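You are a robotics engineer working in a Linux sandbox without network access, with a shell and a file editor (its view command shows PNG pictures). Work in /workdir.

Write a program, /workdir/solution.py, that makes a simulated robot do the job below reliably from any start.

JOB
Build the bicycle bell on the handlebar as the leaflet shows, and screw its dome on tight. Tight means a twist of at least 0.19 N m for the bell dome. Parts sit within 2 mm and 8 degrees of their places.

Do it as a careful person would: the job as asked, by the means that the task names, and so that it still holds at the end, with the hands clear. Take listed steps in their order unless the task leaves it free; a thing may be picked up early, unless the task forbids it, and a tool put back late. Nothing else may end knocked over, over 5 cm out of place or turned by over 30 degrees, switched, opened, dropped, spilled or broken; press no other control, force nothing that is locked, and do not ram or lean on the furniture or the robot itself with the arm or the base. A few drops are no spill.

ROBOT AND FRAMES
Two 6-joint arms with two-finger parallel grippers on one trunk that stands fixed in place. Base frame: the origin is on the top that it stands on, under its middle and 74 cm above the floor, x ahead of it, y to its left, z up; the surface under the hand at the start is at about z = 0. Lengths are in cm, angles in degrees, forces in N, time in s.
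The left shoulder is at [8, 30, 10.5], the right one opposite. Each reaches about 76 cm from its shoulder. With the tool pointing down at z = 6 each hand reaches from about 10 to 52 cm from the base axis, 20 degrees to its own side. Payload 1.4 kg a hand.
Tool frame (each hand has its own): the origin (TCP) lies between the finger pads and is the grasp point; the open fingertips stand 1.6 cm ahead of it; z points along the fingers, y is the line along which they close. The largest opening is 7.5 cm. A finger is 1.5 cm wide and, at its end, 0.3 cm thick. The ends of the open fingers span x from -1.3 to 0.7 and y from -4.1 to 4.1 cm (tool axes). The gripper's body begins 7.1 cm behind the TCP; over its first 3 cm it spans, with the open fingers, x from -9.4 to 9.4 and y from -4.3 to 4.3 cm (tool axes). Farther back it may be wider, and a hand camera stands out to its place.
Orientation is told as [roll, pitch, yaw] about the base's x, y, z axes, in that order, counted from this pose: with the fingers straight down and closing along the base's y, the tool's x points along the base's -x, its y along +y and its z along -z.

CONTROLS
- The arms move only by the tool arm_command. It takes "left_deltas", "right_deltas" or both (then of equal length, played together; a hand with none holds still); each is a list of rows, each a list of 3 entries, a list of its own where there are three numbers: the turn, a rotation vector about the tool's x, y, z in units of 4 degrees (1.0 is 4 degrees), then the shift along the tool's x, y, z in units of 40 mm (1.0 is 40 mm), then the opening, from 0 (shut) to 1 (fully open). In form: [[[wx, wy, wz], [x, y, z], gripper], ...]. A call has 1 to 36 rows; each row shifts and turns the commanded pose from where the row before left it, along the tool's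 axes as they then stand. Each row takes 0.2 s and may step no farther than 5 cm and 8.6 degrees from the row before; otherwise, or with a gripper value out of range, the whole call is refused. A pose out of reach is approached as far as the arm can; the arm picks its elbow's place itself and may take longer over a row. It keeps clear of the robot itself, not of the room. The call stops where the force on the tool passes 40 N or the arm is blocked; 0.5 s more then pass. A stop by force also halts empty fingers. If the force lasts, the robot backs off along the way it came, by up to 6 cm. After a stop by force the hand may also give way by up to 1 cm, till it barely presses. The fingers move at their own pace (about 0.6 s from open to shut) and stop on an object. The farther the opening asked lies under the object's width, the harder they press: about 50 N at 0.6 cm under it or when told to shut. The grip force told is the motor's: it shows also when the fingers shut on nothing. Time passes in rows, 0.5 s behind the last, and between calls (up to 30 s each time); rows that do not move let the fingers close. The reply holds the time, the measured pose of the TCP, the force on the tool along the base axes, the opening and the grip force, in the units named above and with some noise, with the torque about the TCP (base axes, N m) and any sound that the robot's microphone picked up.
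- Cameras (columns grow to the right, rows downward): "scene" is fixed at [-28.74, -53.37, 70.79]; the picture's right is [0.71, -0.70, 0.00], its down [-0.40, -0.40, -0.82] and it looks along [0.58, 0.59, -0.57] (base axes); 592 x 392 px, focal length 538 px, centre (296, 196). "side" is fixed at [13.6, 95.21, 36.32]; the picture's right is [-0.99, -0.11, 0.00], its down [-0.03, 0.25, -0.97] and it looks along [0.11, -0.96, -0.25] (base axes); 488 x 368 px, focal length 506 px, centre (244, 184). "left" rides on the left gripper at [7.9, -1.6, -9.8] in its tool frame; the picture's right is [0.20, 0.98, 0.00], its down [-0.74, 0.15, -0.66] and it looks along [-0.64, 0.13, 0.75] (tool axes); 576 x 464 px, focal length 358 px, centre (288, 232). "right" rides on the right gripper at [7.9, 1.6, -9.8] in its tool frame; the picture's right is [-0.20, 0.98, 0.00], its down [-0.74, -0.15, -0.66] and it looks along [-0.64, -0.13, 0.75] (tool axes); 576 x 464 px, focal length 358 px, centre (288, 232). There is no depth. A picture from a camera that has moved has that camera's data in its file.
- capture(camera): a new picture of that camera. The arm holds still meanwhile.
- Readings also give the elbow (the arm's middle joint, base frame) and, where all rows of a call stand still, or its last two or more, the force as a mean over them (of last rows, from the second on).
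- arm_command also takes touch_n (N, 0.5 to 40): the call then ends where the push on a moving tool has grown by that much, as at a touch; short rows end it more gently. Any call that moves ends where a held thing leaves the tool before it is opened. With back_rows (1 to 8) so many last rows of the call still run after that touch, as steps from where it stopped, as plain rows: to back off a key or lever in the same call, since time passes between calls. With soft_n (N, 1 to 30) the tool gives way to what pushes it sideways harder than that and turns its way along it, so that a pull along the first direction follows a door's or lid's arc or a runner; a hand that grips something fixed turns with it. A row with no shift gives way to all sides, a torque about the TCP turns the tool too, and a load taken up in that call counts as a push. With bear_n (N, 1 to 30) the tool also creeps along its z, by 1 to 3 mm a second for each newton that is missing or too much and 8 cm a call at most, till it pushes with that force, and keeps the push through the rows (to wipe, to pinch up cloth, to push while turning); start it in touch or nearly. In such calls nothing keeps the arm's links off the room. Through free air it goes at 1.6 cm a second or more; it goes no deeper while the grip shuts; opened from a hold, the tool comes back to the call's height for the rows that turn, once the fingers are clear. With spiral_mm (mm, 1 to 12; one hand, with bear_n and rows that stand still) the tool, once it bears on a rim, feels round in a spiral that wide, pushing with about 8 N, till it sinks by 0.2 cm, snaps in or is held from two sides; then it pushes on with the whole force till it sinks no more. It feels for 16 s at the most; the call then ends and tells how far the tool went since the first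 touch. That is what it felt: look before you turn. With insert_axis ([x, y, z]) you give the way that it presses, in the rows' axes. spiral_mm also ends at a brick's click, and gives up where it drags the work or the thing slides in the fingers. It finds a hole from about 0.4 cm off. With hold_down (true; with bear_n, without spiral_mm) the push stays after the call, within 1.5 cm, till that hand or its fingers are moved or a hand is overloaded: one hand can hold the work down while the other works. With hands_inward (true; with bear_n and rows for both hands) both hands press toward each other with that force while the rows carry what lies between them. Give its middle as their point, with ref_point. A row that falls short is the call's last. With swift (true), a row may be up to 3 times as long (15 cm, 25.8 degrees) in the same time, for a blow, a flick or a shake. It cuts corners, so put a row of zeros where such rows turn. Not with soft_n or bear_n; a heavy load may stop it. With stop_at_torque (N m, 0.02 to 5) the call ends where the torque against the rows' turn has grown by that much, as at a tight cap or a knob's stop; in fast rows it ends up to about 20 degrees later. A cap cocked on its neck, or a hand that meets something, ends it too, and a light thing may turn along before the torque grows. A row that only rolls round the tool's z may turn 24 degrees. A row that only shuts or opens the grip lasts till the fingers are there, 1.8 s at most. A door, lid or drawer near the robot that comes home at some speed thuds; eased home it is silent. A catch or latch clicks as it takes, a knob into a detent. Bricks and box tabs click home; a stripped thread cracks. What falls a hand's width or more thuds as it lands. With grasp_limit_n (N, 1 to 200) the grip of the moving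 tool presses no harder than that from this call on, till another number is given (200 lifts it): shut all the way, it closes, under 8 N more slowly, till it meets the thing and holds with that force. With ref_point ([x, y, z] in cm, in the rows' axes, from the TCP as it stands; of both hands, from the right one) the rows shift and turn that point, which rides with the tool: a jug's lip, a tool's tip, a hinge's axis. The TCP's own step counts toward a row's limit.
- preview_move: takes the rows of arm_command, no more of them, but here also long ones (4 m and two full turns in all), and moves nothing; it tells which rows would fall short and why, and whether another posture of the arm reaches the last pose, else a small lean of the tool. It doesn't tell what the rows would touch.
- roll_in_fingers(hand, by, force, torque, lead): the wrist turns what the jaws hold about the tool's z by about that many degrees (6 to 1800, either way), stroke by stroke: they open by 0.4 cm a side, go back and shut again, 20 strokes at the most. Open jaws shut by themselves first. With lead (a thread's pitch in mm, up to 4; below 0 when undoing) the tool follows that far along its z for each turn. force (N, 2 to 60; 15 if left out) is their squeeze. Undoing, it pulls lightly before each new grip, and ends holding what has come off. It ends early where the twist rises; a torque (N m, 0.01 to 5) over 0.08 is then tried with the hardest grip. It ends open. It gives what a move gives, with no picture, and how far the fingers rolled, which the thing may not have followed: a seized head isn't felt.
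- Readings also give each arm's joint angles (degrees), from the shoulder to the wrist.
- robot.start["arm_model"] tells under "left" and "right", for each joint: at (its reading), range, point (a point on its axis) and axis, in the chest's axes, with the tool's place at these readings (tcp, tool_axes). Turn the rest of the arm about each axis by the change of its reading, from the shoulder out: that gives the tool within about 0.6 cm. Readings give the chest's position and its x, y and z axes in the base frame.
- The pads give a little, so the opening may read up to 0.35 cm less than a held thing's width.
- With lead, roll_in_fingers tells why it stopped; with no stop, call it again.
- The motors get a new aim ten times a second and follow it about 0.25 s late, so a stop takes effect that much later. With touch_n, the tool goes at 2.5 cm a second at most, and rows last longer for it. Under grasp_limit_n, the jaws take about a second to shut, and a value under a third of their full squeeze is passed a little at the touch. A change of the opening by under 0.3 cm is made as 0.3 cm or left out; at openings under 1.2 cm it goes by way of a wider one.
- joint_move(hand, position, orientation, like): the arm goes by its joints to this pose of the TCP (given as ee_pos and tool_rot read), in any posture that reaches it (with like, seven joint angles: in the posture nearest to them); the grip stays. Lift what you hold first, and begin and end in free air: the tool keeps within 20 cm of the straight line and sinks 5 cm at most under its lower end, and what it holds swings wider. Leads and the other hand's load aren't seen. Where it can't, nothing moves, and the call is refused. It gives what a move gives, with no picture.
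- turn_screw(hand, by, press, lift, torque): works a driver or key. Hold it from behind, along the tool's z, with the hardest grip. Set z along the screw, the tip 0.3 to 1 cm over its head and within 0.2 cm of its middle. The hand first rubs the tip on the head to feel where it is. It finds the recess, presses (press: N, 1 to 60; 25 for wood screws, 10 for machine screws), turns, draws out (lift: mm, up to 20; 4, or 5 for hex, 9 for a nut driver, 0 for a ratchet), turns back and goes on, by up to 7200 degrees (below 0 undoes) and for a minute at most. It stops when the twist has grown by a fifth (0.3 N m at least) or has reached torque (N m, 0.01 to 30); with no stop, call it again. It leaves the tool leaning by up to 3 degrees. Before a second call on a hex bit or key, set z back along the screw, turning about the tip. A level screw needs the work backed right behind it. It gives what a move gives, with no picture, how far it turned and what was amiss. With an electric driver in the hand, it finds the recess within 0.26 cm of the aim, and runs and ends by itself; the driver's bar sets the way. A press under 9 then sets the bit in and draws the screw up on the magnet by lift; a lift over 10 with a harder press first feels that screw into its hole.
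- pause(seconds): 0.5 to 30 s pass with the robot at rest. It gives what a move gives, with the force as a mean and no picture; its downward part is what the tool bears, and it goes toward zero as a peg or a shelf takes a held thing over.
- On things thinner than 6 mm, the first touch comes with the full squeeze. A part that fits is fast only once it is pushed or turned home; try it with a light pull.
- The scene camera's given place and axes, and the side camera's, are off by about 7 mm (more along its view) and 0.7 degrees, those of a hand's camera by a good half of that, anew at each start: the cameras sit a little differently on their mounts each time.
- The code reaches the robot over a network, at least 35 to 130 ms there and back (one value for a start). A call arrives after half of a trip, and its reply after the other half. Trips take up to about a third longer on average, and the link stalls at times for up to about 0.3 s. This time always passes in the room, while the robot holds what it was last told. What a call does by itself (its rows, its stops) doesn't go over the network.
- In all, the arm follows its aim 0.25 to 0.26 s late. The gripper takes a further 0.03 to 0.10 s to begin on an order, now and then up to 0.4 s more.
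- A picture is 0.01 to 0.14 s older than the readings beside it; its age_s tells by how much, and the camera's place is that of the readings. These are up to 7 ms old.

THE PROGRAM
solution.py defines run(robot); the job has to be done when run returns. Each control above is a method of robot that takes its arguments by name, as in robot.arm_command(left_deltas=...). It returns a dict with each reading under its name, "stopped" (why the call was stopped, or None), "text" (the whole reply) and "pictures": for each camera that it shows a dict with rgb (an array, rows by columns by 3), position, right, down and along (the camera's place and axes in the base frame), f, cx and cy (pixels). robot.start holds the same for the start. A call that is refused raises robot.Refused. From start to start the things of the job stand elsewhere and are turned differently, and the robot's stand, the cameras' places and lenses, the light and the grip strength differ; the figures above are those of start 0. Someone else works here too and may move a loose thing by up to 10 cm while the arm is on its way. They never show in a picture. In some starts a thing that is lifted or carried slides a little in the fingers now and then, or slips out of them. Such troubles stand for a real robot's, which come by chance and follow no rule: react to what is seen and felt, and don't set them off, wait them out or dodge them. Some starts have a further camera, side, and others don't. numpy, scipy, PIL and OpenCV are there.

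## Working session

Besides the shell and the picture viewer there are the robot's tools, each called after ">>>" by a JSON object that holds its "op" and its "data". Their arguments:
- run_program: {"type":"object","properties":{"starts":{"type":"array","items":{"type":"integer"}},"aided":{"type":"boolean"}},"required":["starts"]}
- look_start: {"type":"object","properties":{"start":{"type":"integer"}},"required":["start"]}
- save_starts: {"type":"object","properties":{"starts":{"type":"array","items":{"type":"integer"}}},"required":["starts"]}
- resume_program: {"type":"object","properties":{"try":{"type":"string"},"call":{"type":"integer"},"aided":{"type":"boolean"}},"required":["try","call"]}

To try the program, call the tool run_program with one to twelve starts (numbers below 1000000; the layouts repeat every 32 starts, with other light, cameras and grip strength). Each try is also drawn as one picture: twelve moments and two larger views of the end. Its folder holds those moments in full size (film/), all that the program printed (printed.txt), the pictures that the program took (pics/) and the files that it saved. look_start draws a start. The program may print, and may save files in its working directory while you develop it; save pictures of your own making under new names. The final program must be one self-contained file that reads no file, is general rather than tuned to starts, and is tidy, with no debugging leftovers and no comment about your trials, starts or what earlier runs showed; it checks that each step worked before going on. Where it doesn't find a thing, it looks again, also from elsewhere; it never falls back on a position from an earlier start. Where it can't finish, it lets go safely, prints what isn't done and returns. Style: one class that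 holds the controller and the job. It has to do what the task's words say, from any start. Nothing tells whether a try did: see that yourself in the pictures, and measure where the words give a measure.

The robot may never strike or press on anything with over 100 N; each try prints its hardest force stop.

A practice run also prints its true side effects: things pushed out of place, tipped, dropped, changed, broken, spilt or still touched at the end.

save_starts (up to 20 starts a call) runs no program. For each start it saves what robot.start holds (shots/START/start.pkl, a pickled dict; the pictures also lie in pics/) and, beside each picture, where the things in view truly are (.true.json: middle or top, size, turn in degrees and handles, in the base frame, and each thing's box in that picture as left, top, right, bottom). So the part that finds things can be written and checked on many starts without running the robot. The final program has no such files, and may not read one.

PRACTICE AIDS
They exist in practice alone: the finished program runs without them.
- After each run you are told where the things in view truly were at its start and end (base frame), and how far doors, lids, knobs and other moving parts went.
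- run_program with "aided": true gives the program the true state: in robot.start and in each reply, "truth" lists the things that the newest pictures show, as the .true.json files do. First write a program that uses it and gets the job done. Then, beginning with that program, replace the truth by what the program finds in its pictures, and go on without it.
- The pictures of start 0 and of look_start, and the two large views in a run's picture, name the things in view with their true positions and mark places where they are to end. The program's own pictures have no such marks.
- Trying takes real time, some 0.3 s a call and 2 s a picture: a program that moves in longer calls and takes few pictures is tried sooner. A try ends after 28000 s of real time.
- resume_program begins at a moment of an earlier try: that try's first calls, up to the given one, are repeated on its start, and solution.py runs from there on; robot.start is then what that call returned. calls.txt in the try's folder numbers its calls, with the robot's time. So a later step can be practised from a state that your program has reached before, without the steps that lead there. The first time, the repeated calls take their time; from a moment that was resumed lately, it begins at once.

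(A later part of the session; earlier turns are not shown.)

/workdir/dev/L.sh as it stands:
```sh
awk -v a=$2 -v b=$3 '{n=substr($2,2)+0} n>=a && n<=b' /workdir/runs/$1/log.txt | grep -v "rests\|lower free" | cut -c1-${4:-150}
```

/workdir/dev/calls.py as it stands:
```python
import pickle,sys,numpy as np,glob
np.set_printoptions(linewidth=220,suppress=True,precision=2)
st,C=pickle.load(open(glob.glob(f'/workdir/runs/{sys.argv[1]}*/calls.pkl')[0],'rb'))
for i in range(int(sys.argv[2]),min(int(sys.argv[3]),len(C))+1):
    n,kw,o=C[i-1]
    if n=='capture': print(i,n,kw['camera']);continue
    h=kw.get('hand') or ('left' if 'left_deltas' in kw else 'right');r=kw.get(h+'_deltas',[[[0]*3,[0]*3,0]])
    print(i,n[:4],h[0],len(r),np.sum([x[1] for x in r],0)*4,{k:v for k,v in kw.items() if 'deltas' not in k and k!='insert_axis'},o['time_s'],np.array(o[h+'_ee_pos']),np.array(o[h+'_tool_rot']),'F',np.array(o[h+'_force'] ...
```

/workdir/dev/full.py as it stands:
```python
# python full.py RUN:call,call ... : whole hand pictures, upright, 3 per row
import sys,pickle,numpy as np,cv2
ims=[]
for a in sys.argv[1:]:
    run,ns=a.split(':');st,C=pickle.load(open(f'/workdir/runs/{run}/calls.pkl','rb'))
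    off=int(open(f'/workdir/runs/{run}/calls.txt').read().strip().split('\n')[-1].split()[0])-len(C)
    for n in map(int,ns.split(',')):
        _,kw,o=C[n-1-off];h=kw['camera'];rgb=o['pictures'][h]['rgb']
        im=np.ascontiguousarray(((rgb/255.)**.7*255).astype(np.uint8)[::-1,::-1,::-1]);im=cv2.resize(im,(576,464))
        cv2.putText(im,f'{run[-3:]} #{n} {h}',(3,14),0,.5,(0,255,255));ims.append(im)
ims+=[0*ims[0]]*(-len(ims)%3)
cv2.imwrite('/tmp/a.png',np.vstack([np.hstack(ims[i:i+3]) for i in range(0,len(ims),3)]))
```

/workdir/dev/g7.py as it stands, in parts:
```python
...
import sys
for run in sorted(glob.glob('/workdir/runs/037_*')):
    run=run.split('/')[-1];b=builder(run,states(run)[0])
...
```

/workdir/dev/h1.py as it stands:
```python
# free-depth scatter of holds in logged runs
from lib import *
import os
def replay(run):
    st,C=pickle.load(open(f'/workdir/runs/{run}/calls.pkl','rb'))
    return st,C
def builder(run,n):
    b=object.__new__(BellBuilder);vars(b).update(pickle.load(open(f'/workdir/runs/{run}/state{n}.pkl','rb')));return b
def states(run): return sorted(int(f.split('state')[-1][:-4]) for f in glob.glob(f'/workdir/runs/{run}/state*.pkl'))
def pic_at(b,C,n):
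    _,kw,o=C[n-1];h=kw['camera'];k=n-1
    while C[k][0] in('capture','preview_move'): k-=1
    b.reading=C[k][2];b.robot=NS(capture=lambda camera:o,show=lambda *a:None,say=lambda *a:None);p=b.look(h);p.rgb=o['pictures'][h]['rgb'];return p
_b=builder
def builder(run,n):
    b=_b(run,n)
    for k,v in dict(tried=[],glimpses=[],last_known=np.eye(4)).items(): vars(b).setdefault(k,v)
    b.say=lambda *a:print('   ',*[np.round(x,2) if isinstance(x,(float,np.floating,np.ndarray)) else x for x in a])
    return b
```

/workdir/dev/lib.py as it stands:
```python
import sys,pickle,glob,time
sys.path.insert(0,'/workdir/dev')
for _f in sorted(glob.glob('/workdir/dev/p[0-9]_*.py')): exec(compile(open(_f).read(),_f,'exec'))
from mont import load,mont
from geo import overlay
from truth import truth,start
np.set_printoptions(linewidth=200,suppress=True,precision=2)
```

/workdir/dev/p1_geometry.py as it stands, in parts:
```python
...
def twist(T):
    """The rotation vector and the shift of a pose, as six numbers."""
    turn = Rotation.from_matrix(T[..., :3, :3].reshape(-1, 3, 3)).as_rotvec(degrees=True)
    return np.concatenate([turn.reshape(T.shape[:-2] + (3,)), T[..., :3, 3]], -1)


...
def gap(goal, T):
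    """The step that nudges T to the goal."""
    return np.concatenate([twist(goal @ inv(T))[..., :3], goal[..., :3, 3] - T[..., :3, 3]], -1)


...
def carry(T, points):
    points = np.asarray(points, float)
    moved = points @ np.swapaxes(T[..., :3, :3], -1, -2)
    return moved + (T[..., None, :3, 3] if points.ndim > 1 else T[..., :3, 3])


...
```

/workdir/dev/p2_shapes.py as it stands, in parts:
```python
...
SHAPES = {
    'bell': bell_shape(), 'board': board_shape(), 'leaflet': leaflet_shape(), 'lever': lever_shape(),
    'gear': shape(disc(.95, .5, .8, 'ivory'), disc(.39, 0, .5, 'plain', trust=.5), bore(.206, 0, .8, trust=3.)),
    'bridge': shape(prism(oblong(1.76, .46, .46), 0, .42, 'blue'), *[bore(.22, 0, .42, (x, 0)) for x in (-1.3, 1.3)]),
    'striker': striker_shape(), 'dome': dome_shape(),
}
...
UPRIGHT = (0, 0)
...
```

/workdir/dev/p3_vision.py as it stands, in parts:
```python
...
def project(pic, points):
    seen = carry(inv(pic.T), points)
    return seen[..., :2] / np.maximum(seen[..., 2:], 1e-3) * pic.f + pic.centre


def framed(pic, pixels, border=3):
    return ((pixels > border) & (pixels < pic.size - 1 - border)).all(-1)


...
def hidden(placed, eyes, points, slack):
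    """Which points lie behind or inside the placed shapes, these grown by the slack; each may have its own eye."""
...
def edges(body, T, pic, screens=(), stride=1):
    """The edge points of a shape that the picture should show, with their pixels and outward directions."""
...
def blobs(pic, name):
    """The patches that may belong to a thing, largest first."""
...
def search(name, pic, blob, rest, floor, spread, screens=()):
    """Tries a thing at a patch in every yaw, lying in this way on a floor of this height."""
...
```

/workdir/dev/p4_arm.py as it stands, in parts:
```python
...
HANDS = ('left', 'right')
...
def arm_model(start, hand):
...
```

```bash
cd /workdir/dev; cat > g8.py <<'EOF'
from h1 import *
run='037_start266';st,C=replay(run);b=builder(run,28)
caps=[i+1 for i,c in enumerate(C[:28]) if c[0]=='capture'];print(caps)
for h in HANDS:
    m0=arm_model(st,h).mount;print(h,twist(inv(m0)@b.arms[h].mount).round(2))
for n in caps[1:6]+caps[7:12]+[296,300]:
    p=pic_at(b,C,n);out=[]
    for blob in blobs(p,'bell')[:2]:
        f=search('bell',p,blob,UPRIGHT,0,[3,3,10,3,3,2]);out.append((round(blob.area),round(f.match,2),round(f.share,2),gap(f.T,b.places['bell']).round(1)))
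    print(n,p.hand,round(edges(SHAPES['bell'],b.places['bell'],p).share,2),out)
EOF
./py g8.py | sed 's/np.float64//g'; python full.py 037_start266:6,8,10,12,14,20,22,24,26,28 
```

```text
[5, 7, 9, 11, 13, 15, 18, 20, 22, 24, 26, 28]
left [-0.06 -0.08 -0.09 -0.42 -0.25 -0.54]
right [-0.5   0.3  -0.05  0.41  0.   -0.98]
7 left 0.12 [(12, (0.06), (0.25), array([  1.1,   5.5, 164.8,  -1.1,  19.7,  -1. ]))]
9 left 0.67 [(24, (0.13), (0.59), array([ 1.9, -5. , 15.1,  0. , -0.3, -0. ])), (15, (0.48), (0.6), array([-0.9,  0.1, -0.4, -0.1, -0.4,  0.2]))]
11 left 0.33 [(42, (0.48), (0.33), array([-0.1, -0.1, -0. , -0. ,  0. ,  0. ]))]
13 left 0.62 []
15 left 0.5 [(13, (0.11), (0.52), array([  1.9,   3.3, -16.3,   1. ,   1.8,   1.7]))]
20 right 0.62 []
22 right 0.94 []
24 right 0.78 [(12, (0.52), (0.74), array([ 2.4, -0.2,  1.5, -0.9,  0.3,  0.6]))]
26 right 0.45 []
28 right 0.88 []
296 right 1.0 []
300 right 0.68 []Traceback (most recent call last):
  File "/workdir/dev/full.py", line 8, in <module>
    _,kw,o=C[n-1-off];h=kw['camera'];rgb=o['pictures'][h]['rgb']
                        ~~^^^^^^^^^^
KeyError: 'camera'
```

```bash
cd /workdir/dev; python full.py 037_start266:7,9,11,13,15,20,22,24,26,28; cat > g9.py <<'EOF'
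from h1 import *
for run in sorted(glob.glob('/workdir/runs/037_*')+glob.glob('/workdir/runs/036_start1[24]*')):
    run=run.split('/')[-1]
    if not states(run) or run.endswith('277'): continue
    st,C=replay(run);b=builder(run,states(run)[0])
    caps=[i+1 for i,c in enumerate(C[:30]) if c[0]=='capture'];res={h:[] for h in HANDS};med={h:[] for h in HANDS}
    for n in caps:
        p=pic_at(b,C,n);rgb=p.rgb.astype(float);m=np.median(rgb.reshape(-1,3),0);med[p.hand].append(m/m.mean())
        pts=carry(b.places['bell'],np.array([(x,8.55+y,-6.45) for x in(-2.4,-1,0,1,2.4) for y in(-3,-2.5,2.5,3)]+[(x,8.55+y,-.62) for x in(-.5,0,.5) for y in(-1,0,1)]))
        px=project(p,pts);k=framed(p,px)&~hidden([*p.screens,(SHAPES['bell'],b.places['bell'])],p.T[:3,3],pts+Z*.35,.3)
        if k.sum()>4:
            c=rgb[px[k,1].astype(int),px[k,0].astype(int)];res[p.hand].append(np.median((c[:,2]-c[:,:2].max(1))/(c.mean(1)+10)))
    for h in HANDS: print(run[-3:],h[0],'mount',twist(inv(arm_model(st,h).mount)@b.arms[h].mount).round(2)[3:],'median',np.median(med[h],0).round(2),'blue',np.round(res[h],2))
EOF
./py g9.py
```

```text
129 l mount [-0.61 -0.13  0.06] median [1.08 0.98 0.94] blue [0.35 0.33 0.32 0.27 0.21]
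129 r mount [-0.16 -0.43  0.32] median [0.99 0.99 1.02] blue [0.29 0.38 0.27]
140 l mount [-0.01  0.16 -0.11] median [0.97 0.99 1.05] blue [0.47 0.43 0.44 0.44 0.41]
140 r mount [-0.1   0.3   0.57] median [0.98 0.99 1.03] blue [0.36 0.39 0.42 0.3  0.28]
256 l mount [ 0.38  0.19 -0.38] median [0.97 0.99 1.04] blue [0.44 0.44 0.41 0.42 0.41]
256 r mount [-0.33 -0.12  0.06] median [1.02 0.99 0.99] blue [0.29 0.34 0.39 0.27 0.26]
263 l mount [-0.25  0.03 -0.95] median [1.   0.98 1.02] blue [0.42 0.4  0.38 0.39 0.37]
263 r mount [ 0.04 -0.22  1.33] median [1.03 1.   0.97] blue [0.33 0.33 0.37 0.33 0.3 ]
264 l mount [ 0.21 -0.07 -0.39] median [0.94 1.   1.05] blue [0.44 0.44 0.43 0.42 0.4 ]
264 r mount [0.19 0.29 0.37] median [0.97 1.   1.03] blue [0.4  0.39 0.42 0.39 0.34]
265 l mount [ 0.27 -0.09  0.14] median [0.97 0.99 1.05] blue [0.43 0.44 0.45 0.41 0.39]
265 r mount [ 0.36 -0.14  0.96] median [0.93 1.01 1.07] blue [0.37 0.4  0.44 0.41 0.33 0.47]
266 l mount [-0.42 -0.25 -0.54] median [0.98 1.02 1.01] blue [0.3  0.38 0.38 0.2  0.21]
266 r mount [ 0.41  0.   -0.98] median [1.02 1.02 0.96] blue [0.28 0.33 0.19 0.11]
267 l mount [ 0.02 -0.14  0.79] median [0.93 0.97 1.1 ] blue [0.52 0.46 0.5  0.5  0.47]
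267 r mount [ 0.02 -0.1  -0.46] median [0.99 0.97 1.05] blue [0.4  0.43 0.36 0.31]
271 l mount [ 0.34  0.01 -0.29] median [1.03 1.01 0.96] blue [0.32 0.31 0.3  0.32 0.29]
271 r mount [ 0.12 -0.18 -0.14] median [1.02 1.   0.98] blue [0.26 0.33 0.35 0.22 0.19]
272 l mount [-0.07 -0.27 -0.44] median [0.97 0.98 1.05] blue [0.47 0.44 0.43 0.45 0.42]
272 r mount [-0.44 -0.13  0.36] median [0.98 0.98 1.04] blue [0.37 0.41 0.43 0.32 0.29 0.38]
274 l mount [ 0.28 -0.17  0.15] median [0.93 0.98 1.09] blue [0.48 0.48 0.49 0.48 0.46]
274 r mount [0.02 0.2  0.02] median [0.99 0.98 1.04] blue [0.44 0.41 0.45 0.42 0.39]
276 l mount [-0.39 -0.41  0.58] median [0.93 0.98 1.09] blue [0.5  0.49 0.49 0.47 0.46]
276 r mount [-0.23 -0.25 -0.07] median [0.94 0.98 1.08] blue [0.44 0.44 0.47 0.41 0.36]
279 l mount [-0.06  0.53 -0.12] median [1.05 0.99 0.96] blue [0.36 0.31 0.34 0.32 0.31]
279 r mount [-0.1   0.07  0.29] median [0.98 1.01 1.01] blue [0.32 0.29 0.38 0.3  0.26]
```

View /tmp/a.png

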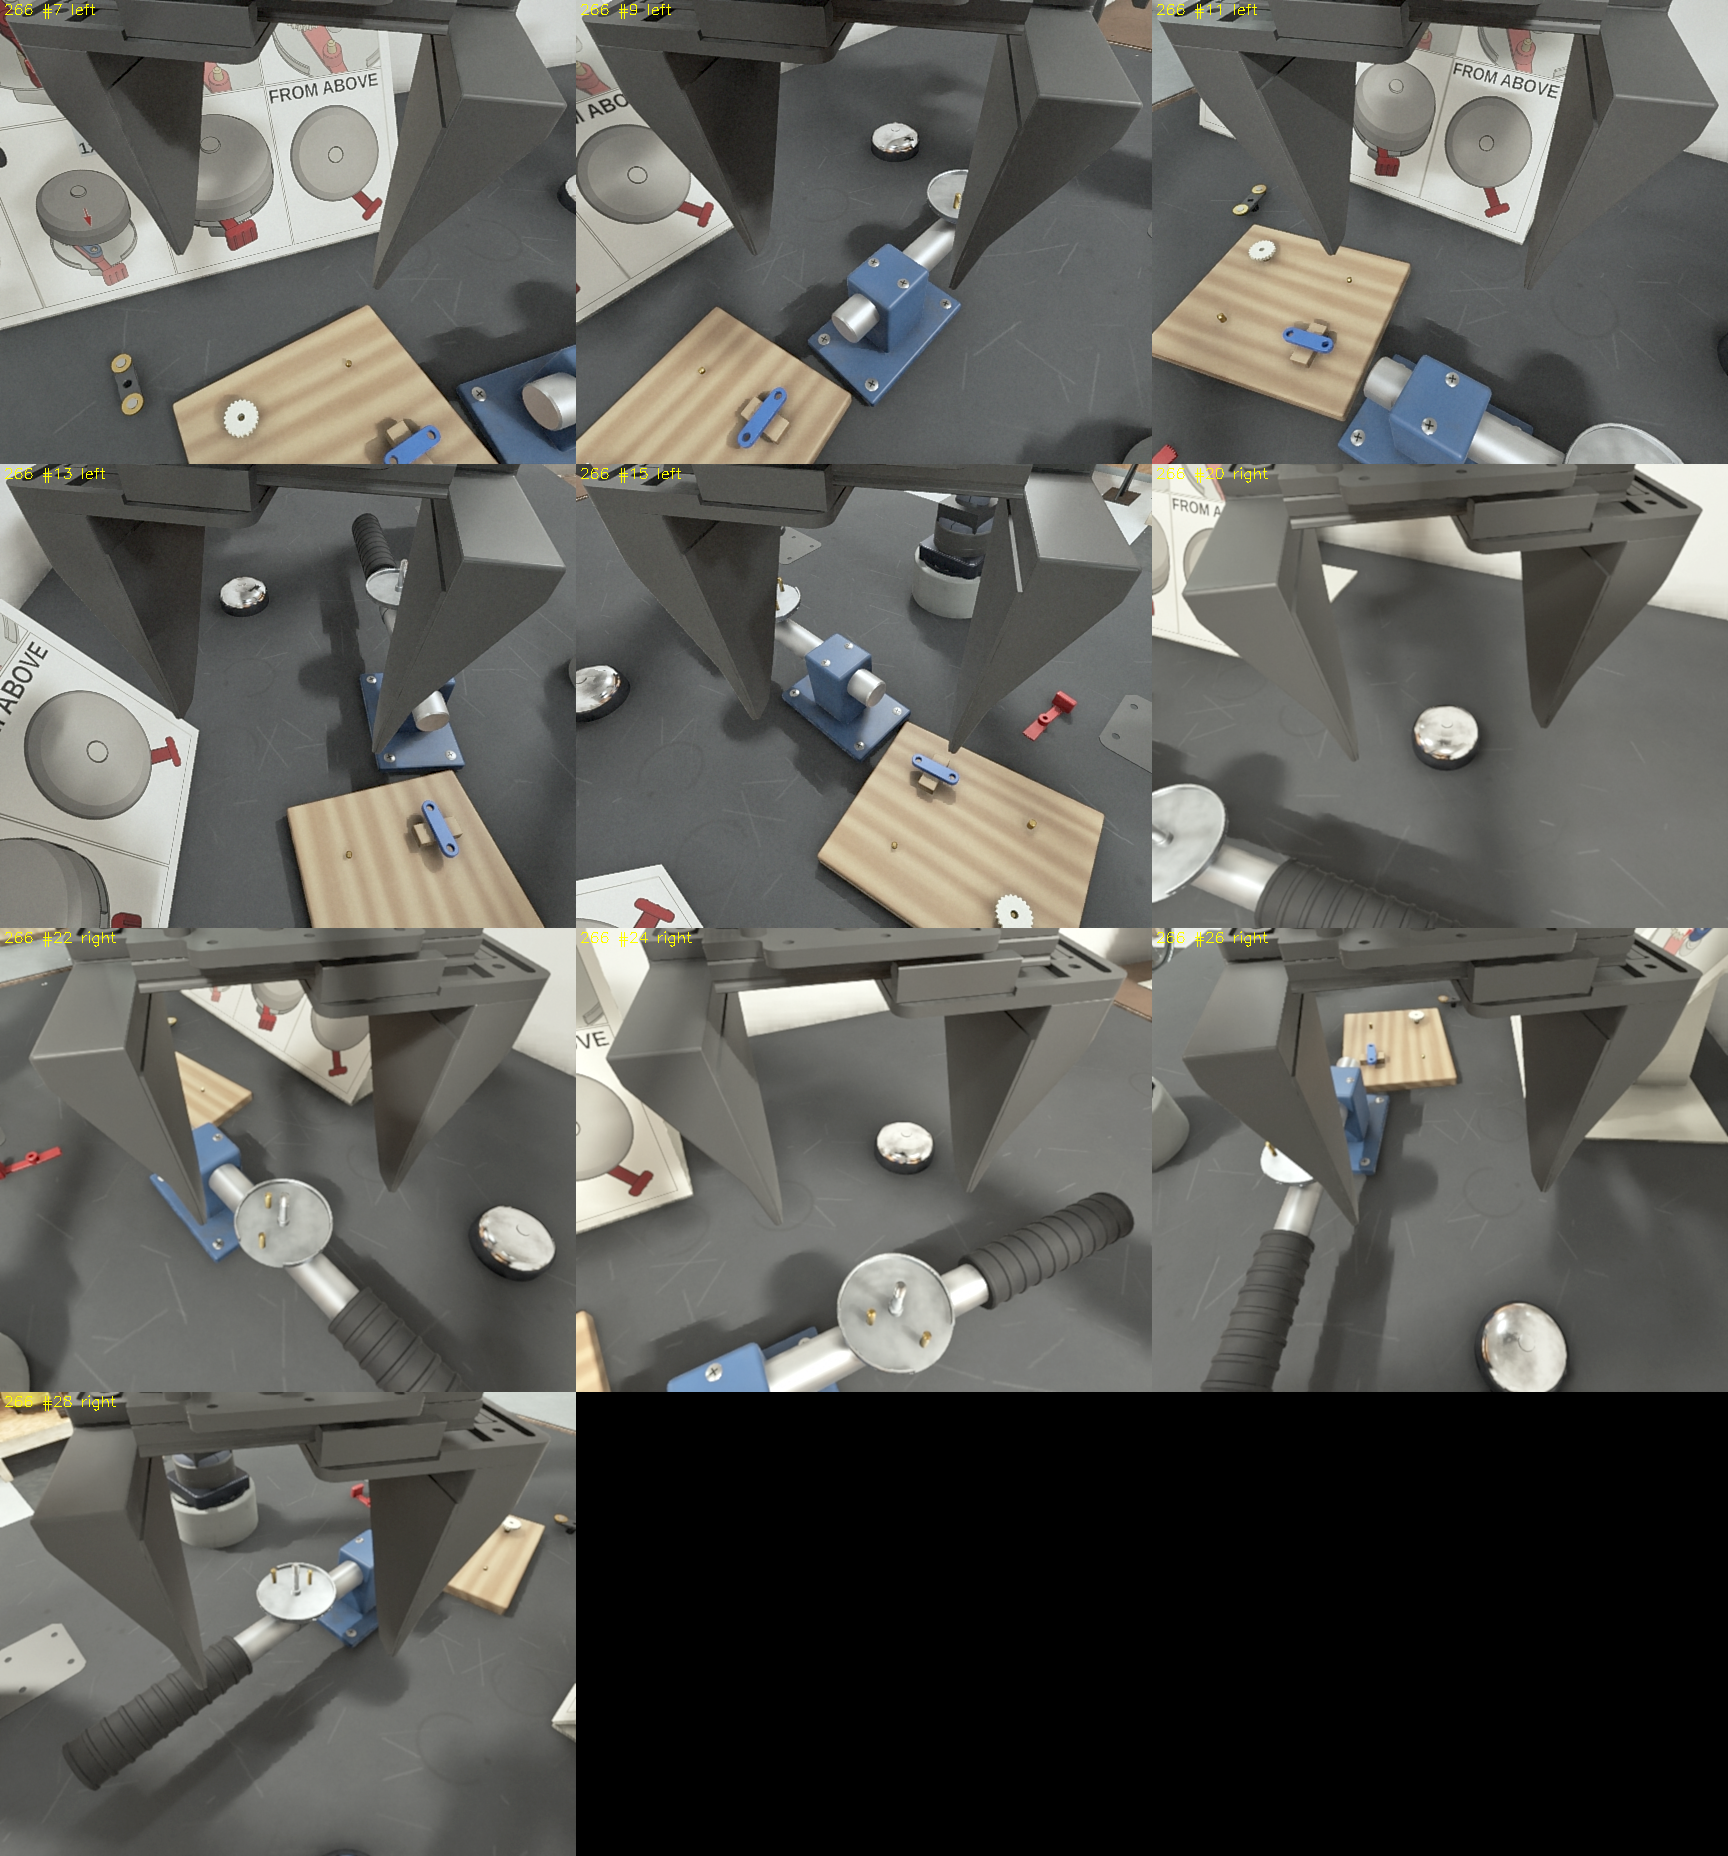

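```bash
cd /workdir/dev; grep -E "TROUBLE|==|STOP|shove|spotted|astray|plan|glimpse" ../runs/037_start263/log.txt | grep -v "== check" | awk '{n=substr($2,2)+0} n<=545' | cut -c1-190
```

```text
  58.7 #28 spotted lever 0.79 1.0 [  1.32   1.05 -74.84  21.8   25.29   0.93]
  58.7 #28 spotted gear 0.78 1.0 [ 0.42  0.24  0.82 29.85 21.95  1.72]
  58.7 #28 spotted bridge 0.91 1.0 [-2.5  -3.44 85.57 23.52 14.93  2.06]
  58.7 #28 spotted striker 0.66 0.92 [  -0.79    0.5  -141.78   25.64  -12.28   -0.06]
  58.7 #28 spotted dome 0.62 0.8 [  0.16   2.    -7.53  29.11 -34.56  -0.24]
  58.7 #28 == advance lever
  58.7 #28 plan lever left stop 1 total 1.35 efforts 0.4 0.95 pick [ 10.49 -13.63  74.63  21.65  24.72   3.14] put [  1.58 -15.95  11.27  27.29  -6.41   9.24] w 0.89
 140.7 #89 == advance gear
 140.7 #89 plan gear left stop 1 total 0.52 efforts 0.12 0.4 pick [   4.16    2.44 -119.13   29.84   21.83    3.49] put [-2.04  3.65 58.5  29.63 -4.51  9.19] w 1.86
 201.5 #143 == advance bridge
 201.5 #143 plan bridge right stop 1 total 1.35 efforts 0.31 1.04 pick [-12.25   0.47 175.19  23.28  14.93   3.68] put [  3.4    7.51 -48.58  28.75  -5.68   9.78] w 3.52
 215.9 #146 spotted bridge 0.65 1.0 [ 0.3   2.18 86.62 22.08 14.7   2.08]
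 215.9 #146 plan bridge right stop 1 total 1.69 efforts 0.61 1.07 pick [  0.     0.   176.63  21.61  14.82   2.91] put [  0.     0.   -48.66  28.62  -5.54   9.8 ] w 3.52
 241.4 #170 TROUBLE the bridge is not between the fingers
 251.2 #174 spotted bridge 0.85 1.0 [ 0.5  -1.41 90.13 21.25 12.36  2.18]
 255.4 #178 == advance bridge
 255.4 #178 plan bridge right stop 1 total 1.14 efforts 0.56 0.58 pick [   0.      0.   -179.86   21.88   12.47    2.89] put [  0.     0.   -48.66  28.62  -5.54   9.8 ] w 3.52
 267.4 #181 TROUBLE the bridge is no longer where it was
 276.1 #185 spotted bridge 0.86 1.0 [ 2.43 -4.68 91.91 21.76 12.72  1.72]
 281.8 #189 == advance bridge
 281.8 #189 plan bridge right stop 1 total 1.57 efforts 0.82 0.76 pick [ 0.07 -4.    1.97 22.03 13.18  2.91] put [  4.58  -2.07 131.28  28.6   -5.52   9.8 ] w 3.52
 365.2 #255 == advance striker
 365.2 #255 plan striker left stop 3 total 2.05 efforts 0.41 0.25 pick [  -0.      0.   -166.78   24.4   -13.15    2.51] put [ 0.    0.    5.   18.88  1.27  2.5 ] w 1.25
 389.7 #259 TROUBLE the striker is no longer where it was
 428.5 #276 spotted striker 0.7 0.72 [  1.58   3.8   37.93  30.25 -13.83   0.11]
 436.6 #280 == advance striker
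 436.6 #280 no plan 198.21 196.58
 436.6 #280 shove striker -0.7 left [2. 0. 0.] [ 46.72 -46.72 -80.93  25.72 -13.8    1.35]
 509.0 #315 TROUBLE there is no way to take hold of the striker
 527.2 #321 spotted striker 0.7 0.55 [  0.55   0.66  37.61  30.81 -13.45   0.16]
 537.3 #328 TROUBLE the bridge is not on its pin
 538.8 #330 astray bridge 0.65 0.7 [  53.19  -95.7  -101.99   -0.52    0.05    0.97]
 546.0 #332 astray bridge 0.68 0.89 [ 0.47  0.13 47.76 -0.78  0.21  0.99]
 546.0 #332 == take_off bridge
 546.0 #332 plan bridge right stop 1 total 0.85 efforts 0.27 0.58 pick [  0.     0.   -43.71  28.71  -5.9   10.24] put [  0.     0.   -48.66  28.62  -5.54   9.8 ] w 3.52
 556.5 #334 TROUBLE the bridge is no longer where it was
 558.6 #336 astray bridge 0.59 0.76 [76.75 32.59 39.81 -0.95  0.38  1.22]
 570.2 #340 == advance striker
 570.2 #340 plan striker right stop 24 total 10.35 efforts 8.72 0.25 pick [  0.     0.    12.62  32.06 -12.57   2.51] put [ 0.    0.   95.   15.23 -5.62  2.5 ] w 1.25
 592.1 #342 TROUBLE the striker is no longer where it was
 601.1 #346 spotted striker 0.8 0.37 [  0.53   0.41 -16.1   30.26 -12.88  -0.02]
 601.1 #348 == advance striker
 601.1 #348 plan striker right stop 41 total 10.43 efforts 8.59 0.43 pick [  2.81  19.87 -15.94  32.2  -13.45   2.39] put [ 15.69  15.69 -89.    43.   -19.52   2.4 ] w 1.25
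 646.9 #370 TROUBLE the striker is not between the fingers
 665.4 #378 spotted striker 0.63 0.67 [  -0.55    1.42 -138.78   30.07  -14.44    0.02]
 677.8 #386 == advance striker
 677.8 #386 plan striker left stop 10 total 16.2 efforts 13.9 0.9 pick [-10.79  28.68  40.26  31.76 -12.99   2.29] put [-15.69  27.18  58.57  18.61   2.42   2.3 ] w 1.25
 716.3 #396 TROUBLE the hand does not get to the striker
 736.2 #405 spotted striker 0.71 0.81 [  -0.61    1.15 -139.5    30.41  -15.      0.07]
 746.7 #412 TROUBLE the bridge is not on its pin
 748.0 #414 astray bridge 0.65 0.71 [  56.67  -92.06 -104.45   -0.5     0.05    0.92]
 755.5 #416 astray bridge 0.72 0.88 [ 4.9   2.83 47.4  -0.81  0.2   1.06]
 755.5 #416 == take_off bridge
 755.5 #416 plan bridge right stop 1 total 0.92 efforts 0.32 0.6 pick [  6.78  -1.9  135.83  28.75  -5.9   10.22] put [ -0.     0.   131.34  28.54  -5.45   9.8 ] w 3.52
 763.6 #418 plan bridge right stop 1 total 3.06 efforts 1.05 2.01 pick [  7.97  23.27 -42.55  29.35  -6.3   10.11] put [  4.58  -2.07 131.28  28.6   -5.52   9.8 ] w 3.52
 775.3 #420 plan bridge right stop 0 total 7.82 efforts 2.17 2.17 pick [-35.2   15.74 132.07  28.27  -5.17   9.82] put [-35.2   15.74 132.07  28.27  -5.17   9.82] w 3.52
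 804.2 #431 TROUBLE the right hand has run into something
 806.9 #434 astray bridge 0.81 0.95 [ 0.52  2.87 60.16 -0.69  0.21  0.9 ]
 806.9 #434 == take_off bridge
 806.9 #434 plan bridge right stop 1 total 3.29 efforts 1.62 1.67 pick [  0.     0.   148.7   28.79  -5.73   9.81] put [  0.     0.   -48.66  28.62  -5.54   9.8 ] w 3.52
 848.2 #458 == advance bridge
 848.2 #458 plan bridge right stop 1 total 2.43 efforts 0.43 2.0 pick [ 0.    0.   90.14 17.5   0.56  1.7 ] put [  0.     0.   -48.66  28.62  -5.54   9.8 ] w 3.52
 905.9 #508 == advance striker
 905.9 #508 no plan 390.07 322.17
 905.9 #508 shove striker -1.74 right [-1.41 -1.41  0.  ] [ 19.83  17.82  -3.14  33.39 -13.14   1.96]
 951.7 #516 TROUBLE there is no way to take hold of the striker
 965.8 #522 spotted striker 0.71 0.62 [  -0.97   -0.53 -141.87   30.31  -14.74    0.13]
 972.6 #526 == advance striker
 972.6 #526 no plan 300.82 299.19
 972.6 #526 shove striker -1.82 left [-0. -2.  0.] [ 46.72 -46.72 -80.93  29.05 -11.92   1.36]
   [541 arm_command] STOP stopped in row 3 (left hand): the force on the tool passed its limit at 40 N (the readings are from after the stop); the commanded pose is now the measured one []
1026.1 #541 TROUBLE stopped in row 3 (left hand): the force on the tool passed its limit at 40 N (the readings are from after the stop); the commanded pose is now the measured one
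```

```bash
cd /workdir/dev; sh L.sh 037_start263 143 189 170; python calls.py 037_start263 147 171 | cut -c1-150
```

```text
 201.5 #143 anchor bell 0.6 0.82 [ 0.03  0.01  0.    0.    0.   -0.  ]
 201.5 #143 inspect lever 0.71 0.87 [ 3.99 -4.85  0.38  0.03 -0.05  0.37]
 201.5 #143 == advance bridge
 201.5 #143 plan bridge right stop 1 total 1.35 efforts 0.31 1.04 pick [-12.25   0.47 175.19  23.28  14.93   3.68] put [  3.4    7.51 -48.58  28.75  -5.68   9.78] w 3.52
 215.9 #146 anchor board 0.45 0.48 [ 0.02  0.03 -0.1   0.68 -0.46  0.68]
 215.9 #146 hover bridge [ 0.05  0.06 -0.17 -1.15  1.18  0.08 -0.    0.23] 1.0 [-0.04 -0.04  5.79 -0.6   0.06  0.  ]
 215.9 #146 spotted bridge 0.65 1.0 [ 0.3   2.18 86.62 22.08 14.7   2.08]
 215.9 #146 plan bridge right stop 1 total 1.69 efforts 0.61 1.07 pick [  0.     0.   176.63  21.61  14.82   2.91] put [  0.     0.   -48.66  28.62  -5.54   9.8 ] w 3.52
 218.8 #148 anchor board 0.33 0.43 [ 0.01  0.02  0.1   0.47 -0.61  0.6 ]
 218.8 #148 hover bridge [ 0.46  0.66 -8.53  3.66  3.43  0.35 -0.16  0.79] 1.0 [-8.2   4.13  3.55  0.33 -0.27  0.98]
 235.5 #166 lower bears [-4.31  1.6   1.15 -3.56 -4.46 -0.82] 0.17 3.6
 236.3 #167 touch [-4.   -5.   -1.16] -0.82 drift [ 0.    0.    0.    0.    0.   -0.73]
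 240.1 #168 no touch
 241.4 #170 close bridge [0.01 0.01] 1.0 [-0.02 -0.01 -4.49 -0.12 -0.2   0.  ]
 241.4 #170 true TRUE dz 0.56 free 0.05 tilt 0
 241.4 #170 TROUBLE the bridge is not between the fingers
 251.2 #174 spotted bridge 0.85 1.0 [ 0.5  -1.41 90.13 21.25 12.36  2.18]
 251.2 #174 == check gear
 251.2 #175 anchor bell 0.44 0.11 [-0.23  0.6  -0.06 -1.   -0.04 -0.08]
 255.4 #177 anchor bell 0.56 0.57 [-0.42  0.16 -0.25  0.17  0.35 -0.1 ]
 255.4 #177 inspect gear 0.61 0.63 [-0.31  0.79 -2.18  0.    0.   -0.01]
 255.4 #177 == check lever
 255.4 #178 anchor bell 0.56 0.6 [-0.06  0.04 -0.   -0.    0.01  0.  ]
 255.4 #178 inspect lever 0.75 0.69 [ 1.32 -3.81 -0.87  0.01  0.01  0.03]
 255.4 #178 == advance bridge
 255.4 #178 plan bridge right stop 1 total 1.14 efforts 0.56 0.58 pick [   0.      0.   -179.86   21.88   12.47    2.89] put [  0.     0.   -48.66  28.62  -5.54   9.8 ] w
 267.4 #181 anchor board 0.07 0.36 [ 0.   -0.    0.49  0.03  0.41 -0.  ]
 267.4 #181 hover bridge [ 0.01  0.01  3.87  0.33 -2.39  0.05  0.03  0.09] 1.0 [ 0.07  0.03  4.67 -0.69 -0.06  0.01]
 267.4 #181 TROUBLE the bridge is no longer where it was
 276.1 #185 spotted bridge 0.86 1.0 [ 2.43 -4.68 91.91 21.76 12.72  1.72]
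 276.1 #185 == check gear
 276.1 #186 anchor bell 0.5 0.12 [ 0.72  0.47 -0.19 -1.08 -0.48  0.19]
 281.8 #188 anchor bell 0.53 0.68 [-0.4   0.07 -0.36  0.01  0.5  -0.08]
 281.8 #188 inspect gear 0.66 0.73 [-1.81 -1.02 -0.75 -0.01  0.01  0.08]
 281.8 #188 == check lever
 281.8 #189 anchor bell 0.56 0.7 [-0.02 -0.   -0.01 -0.    0.    0.  ]
 281.8 #189 inspect lever 0.77 0.84 [ 0.47 -3.96 -0.69  0.    0.03  0.13]
 281.8 #189 == advance bridge
 281.8 #189 plan bridge right stop 1 total 1.57 efforts 0.82 0.76 pick [ 0.07 -4.    1.97 22.03 13.18  2.91] put [  4.58  -2.07 131.28  28.6   -5.52   9.8 ] w 3.52
147 arm_ r 6 [-1.65  0.22  0.45] {} 218.8 [23.11 14.63  6.73] [ -1.3  -1.  173.1] F [0.9 2.6 1.4] T [0.06 0.01 0.06] 4.51 0.1 
148 capture right
149 arm_ r 17 [-2.92  4.78  3.85] {} 221.0 [23.33 14.21  7.38] [  1.2  -2.5 173.9] F [-1.1 -4.4 -1.9] T [ 0.02 -0.02 -0.02] 4.51 0.1 
150 arm_ r 1 [-0.21  0.27  0.23] {} 222.0 [23.03 13.84  6.6 ] [  2.5  -3.4 174.9] F [ 0.8  4.  -0.1] T [-0.04  0.01 -0.05] 4.51 0.0 
151 arm_ r 1 [ 0.03 -0.    0.22] {} 222.8 [23.02 13.77  6.53] [  2.8  -3.4 174.9] F [ 0.4 -1.4  0.4] T [-0.02 -0.01  0.01] 4.51 0.0 
152 arm_ r 1 [ 0.03 -0.01  0.22] {} 223.8 [23.03 13.95  6.61] [  2.4  -3.5 175. ] F [-0.6 -3.3 -0.8] T [ 0.04 -0.03 -0.01] 4.51 0.0 
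153 arm_ r 1 [ 0.03 -0.    0.22] {} 224.6 [23.17 14.07  6.5 ] [  2.2  -3.4 174.9] F [-0.1  2.8  0.6] T [-0.01  0.   -0.01] 4.51 0.1 
154 arm_ r 1 [ 0.03 -0.    0.22] {} 225.5 [23.11 14.05  6.36] [  2.3  -3.5 174.9] F [ 0.6  0.  -0.9] T [0.   0.01 0.03] 4.51 0.1 
155 arm_ r 1 [ 0.03 -0.    0.22] {} 226.3 [23.07 13.99  6.03] [  2.6  -3.5 174.9] F [0.3 2.3 0.6] T [-0.02  0.01 -0.02] 4.51 0.0 
156 arm_ r 1 [ 0.03 -0.    0.22] {} 227.1 [23.09 13.79  5.41] [  3.2  -3.7 174.8] F [ 0.4  0.4 -0.1] T [-0.01  0.   -0.04] 4.51 0.0 
157 arm_ r 1 [ 0.03 -0.01  0.22] {} 227.9 [23.13 13.89  5.24] [  3.   -3.6 174.8] F [0.5 1.  0.1] T [-0.06  0.   -0.01] 4.51 0.0 
158 arm_ r 1 [ 0.03 -0.01  0.22] {} 228.8 [23.1  13.83  4.84] [  3.2  -3.7 174.8] F [-1.1  1.1  1. ] T [-0.06  0.01  0.  ] 4.51 0.1 
159 arm_ r 1 [ 0.03 -0.01  0.22] {} 229.6 [23.11 13.9   4.69] [  3.1  -3.6 174.8] F [0.6 3.7 1.1] T [-0.03 -0.01  0.  ] 4.51 0.0 
160 arm_ r 1 [ 0.03 -0.01  0.22] {} 230.4 [23.09 13.78  4.37] [  3.3  -3.7 174.8] F [-0.7 -0.9 -0.6] T [-0.04  0.04 -0.01] 4.51 0.1 
161 arm_ r 1 [ 0.03 -0.01  0.22] {} 231.3 [23.09 13.83  4.14] [  3.2  -3.7 174.8] F [-0.5  0.   0.3] T [-0.02  0.02 -0.03] 4.51 0.0 
162 arm_ r 1 [ 0.03 -0.01  0.22] {} 232.1 [23.1  13.87  4.09] [  3.1  -3.6 174.8] F [0.  1.7 0.2] T [-0.02  0.   -0.02] 4.51 0.0 
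163 arm_ r 1 [ 0.03 -0.01  0.22] {} 233.0 [23.23 13.85  3.87] [  3.   -3.6 174.8] F [-0.4  1.7  0.8] T [-0.01  0.04  0.02] 4.51 0.2 
164 arm_ r 1 [ 0.03 -0.    0.22] {} 233.8 [23.24 13.84  3.85] [  2.9  -3.6 174.8] F [0.2 0.9 1.2] T [ 0.06 -0.01  0.04] 4.51 0.2 
165 arm_ r 1 [ 0.03 -0.    0.22] {} 234.7 [23.22 13.85  3.81] [  2.9  -3.6 174.8] F [-0.9  0.4  3. ] T [ 0.08 -0.02  0.02] 4.48 0.2 
166 arm_ r 1 [ 0.03 -0.    0.22] {} 235.5 [23.21 13.87  3.81] [  2.7  -3.6 174.8] F [0.  1.5 3.6] T [ 0.06  0.   -0.01] 4.48 0.2 
167 arm_ r 1 [ 0.02  0.01 -0.07] {} 236.3 [23.21 13.86  3.81] [  2.8  -3.6 174.8] F [0.2 2.  3.7] T [ 0.05 -0.03  0.03] 4.51 0.1 
168 arm_ r 22 [ 0.32 -0.31 -4.14] {} 240.1 [20.77 10.88  7.16] [  6.5  -4.3 175.7] F [-0.7 -1.5 -0.5] T [ 0.01 -0.03 -0.02] 4.51 0.1 
169 arm_ r 10 [ 2.8  -3.88  1.07] {} 241.4 [21.33 11.44  6.77] [  6.2  -4.3 175.6] F [-0.7 -1.7 -1.2] T [ 0.02  0.   -0.05] 4.51 0.1 
170 capture right
171 arm_ r 1 [0 0 0] {} 242.7 [21.31 11.46  6.77] [  6.1  -4.5 175.6] F [-0.1  0.7 -0.1] T [-0.01 -0.01  0.01] 5.1 0.1 
```

```bash
cd /workdir/dev; python full.py 037_start263:146,148,170,174,181,259,276,321,328 && echo ok
```

```text
ok
```

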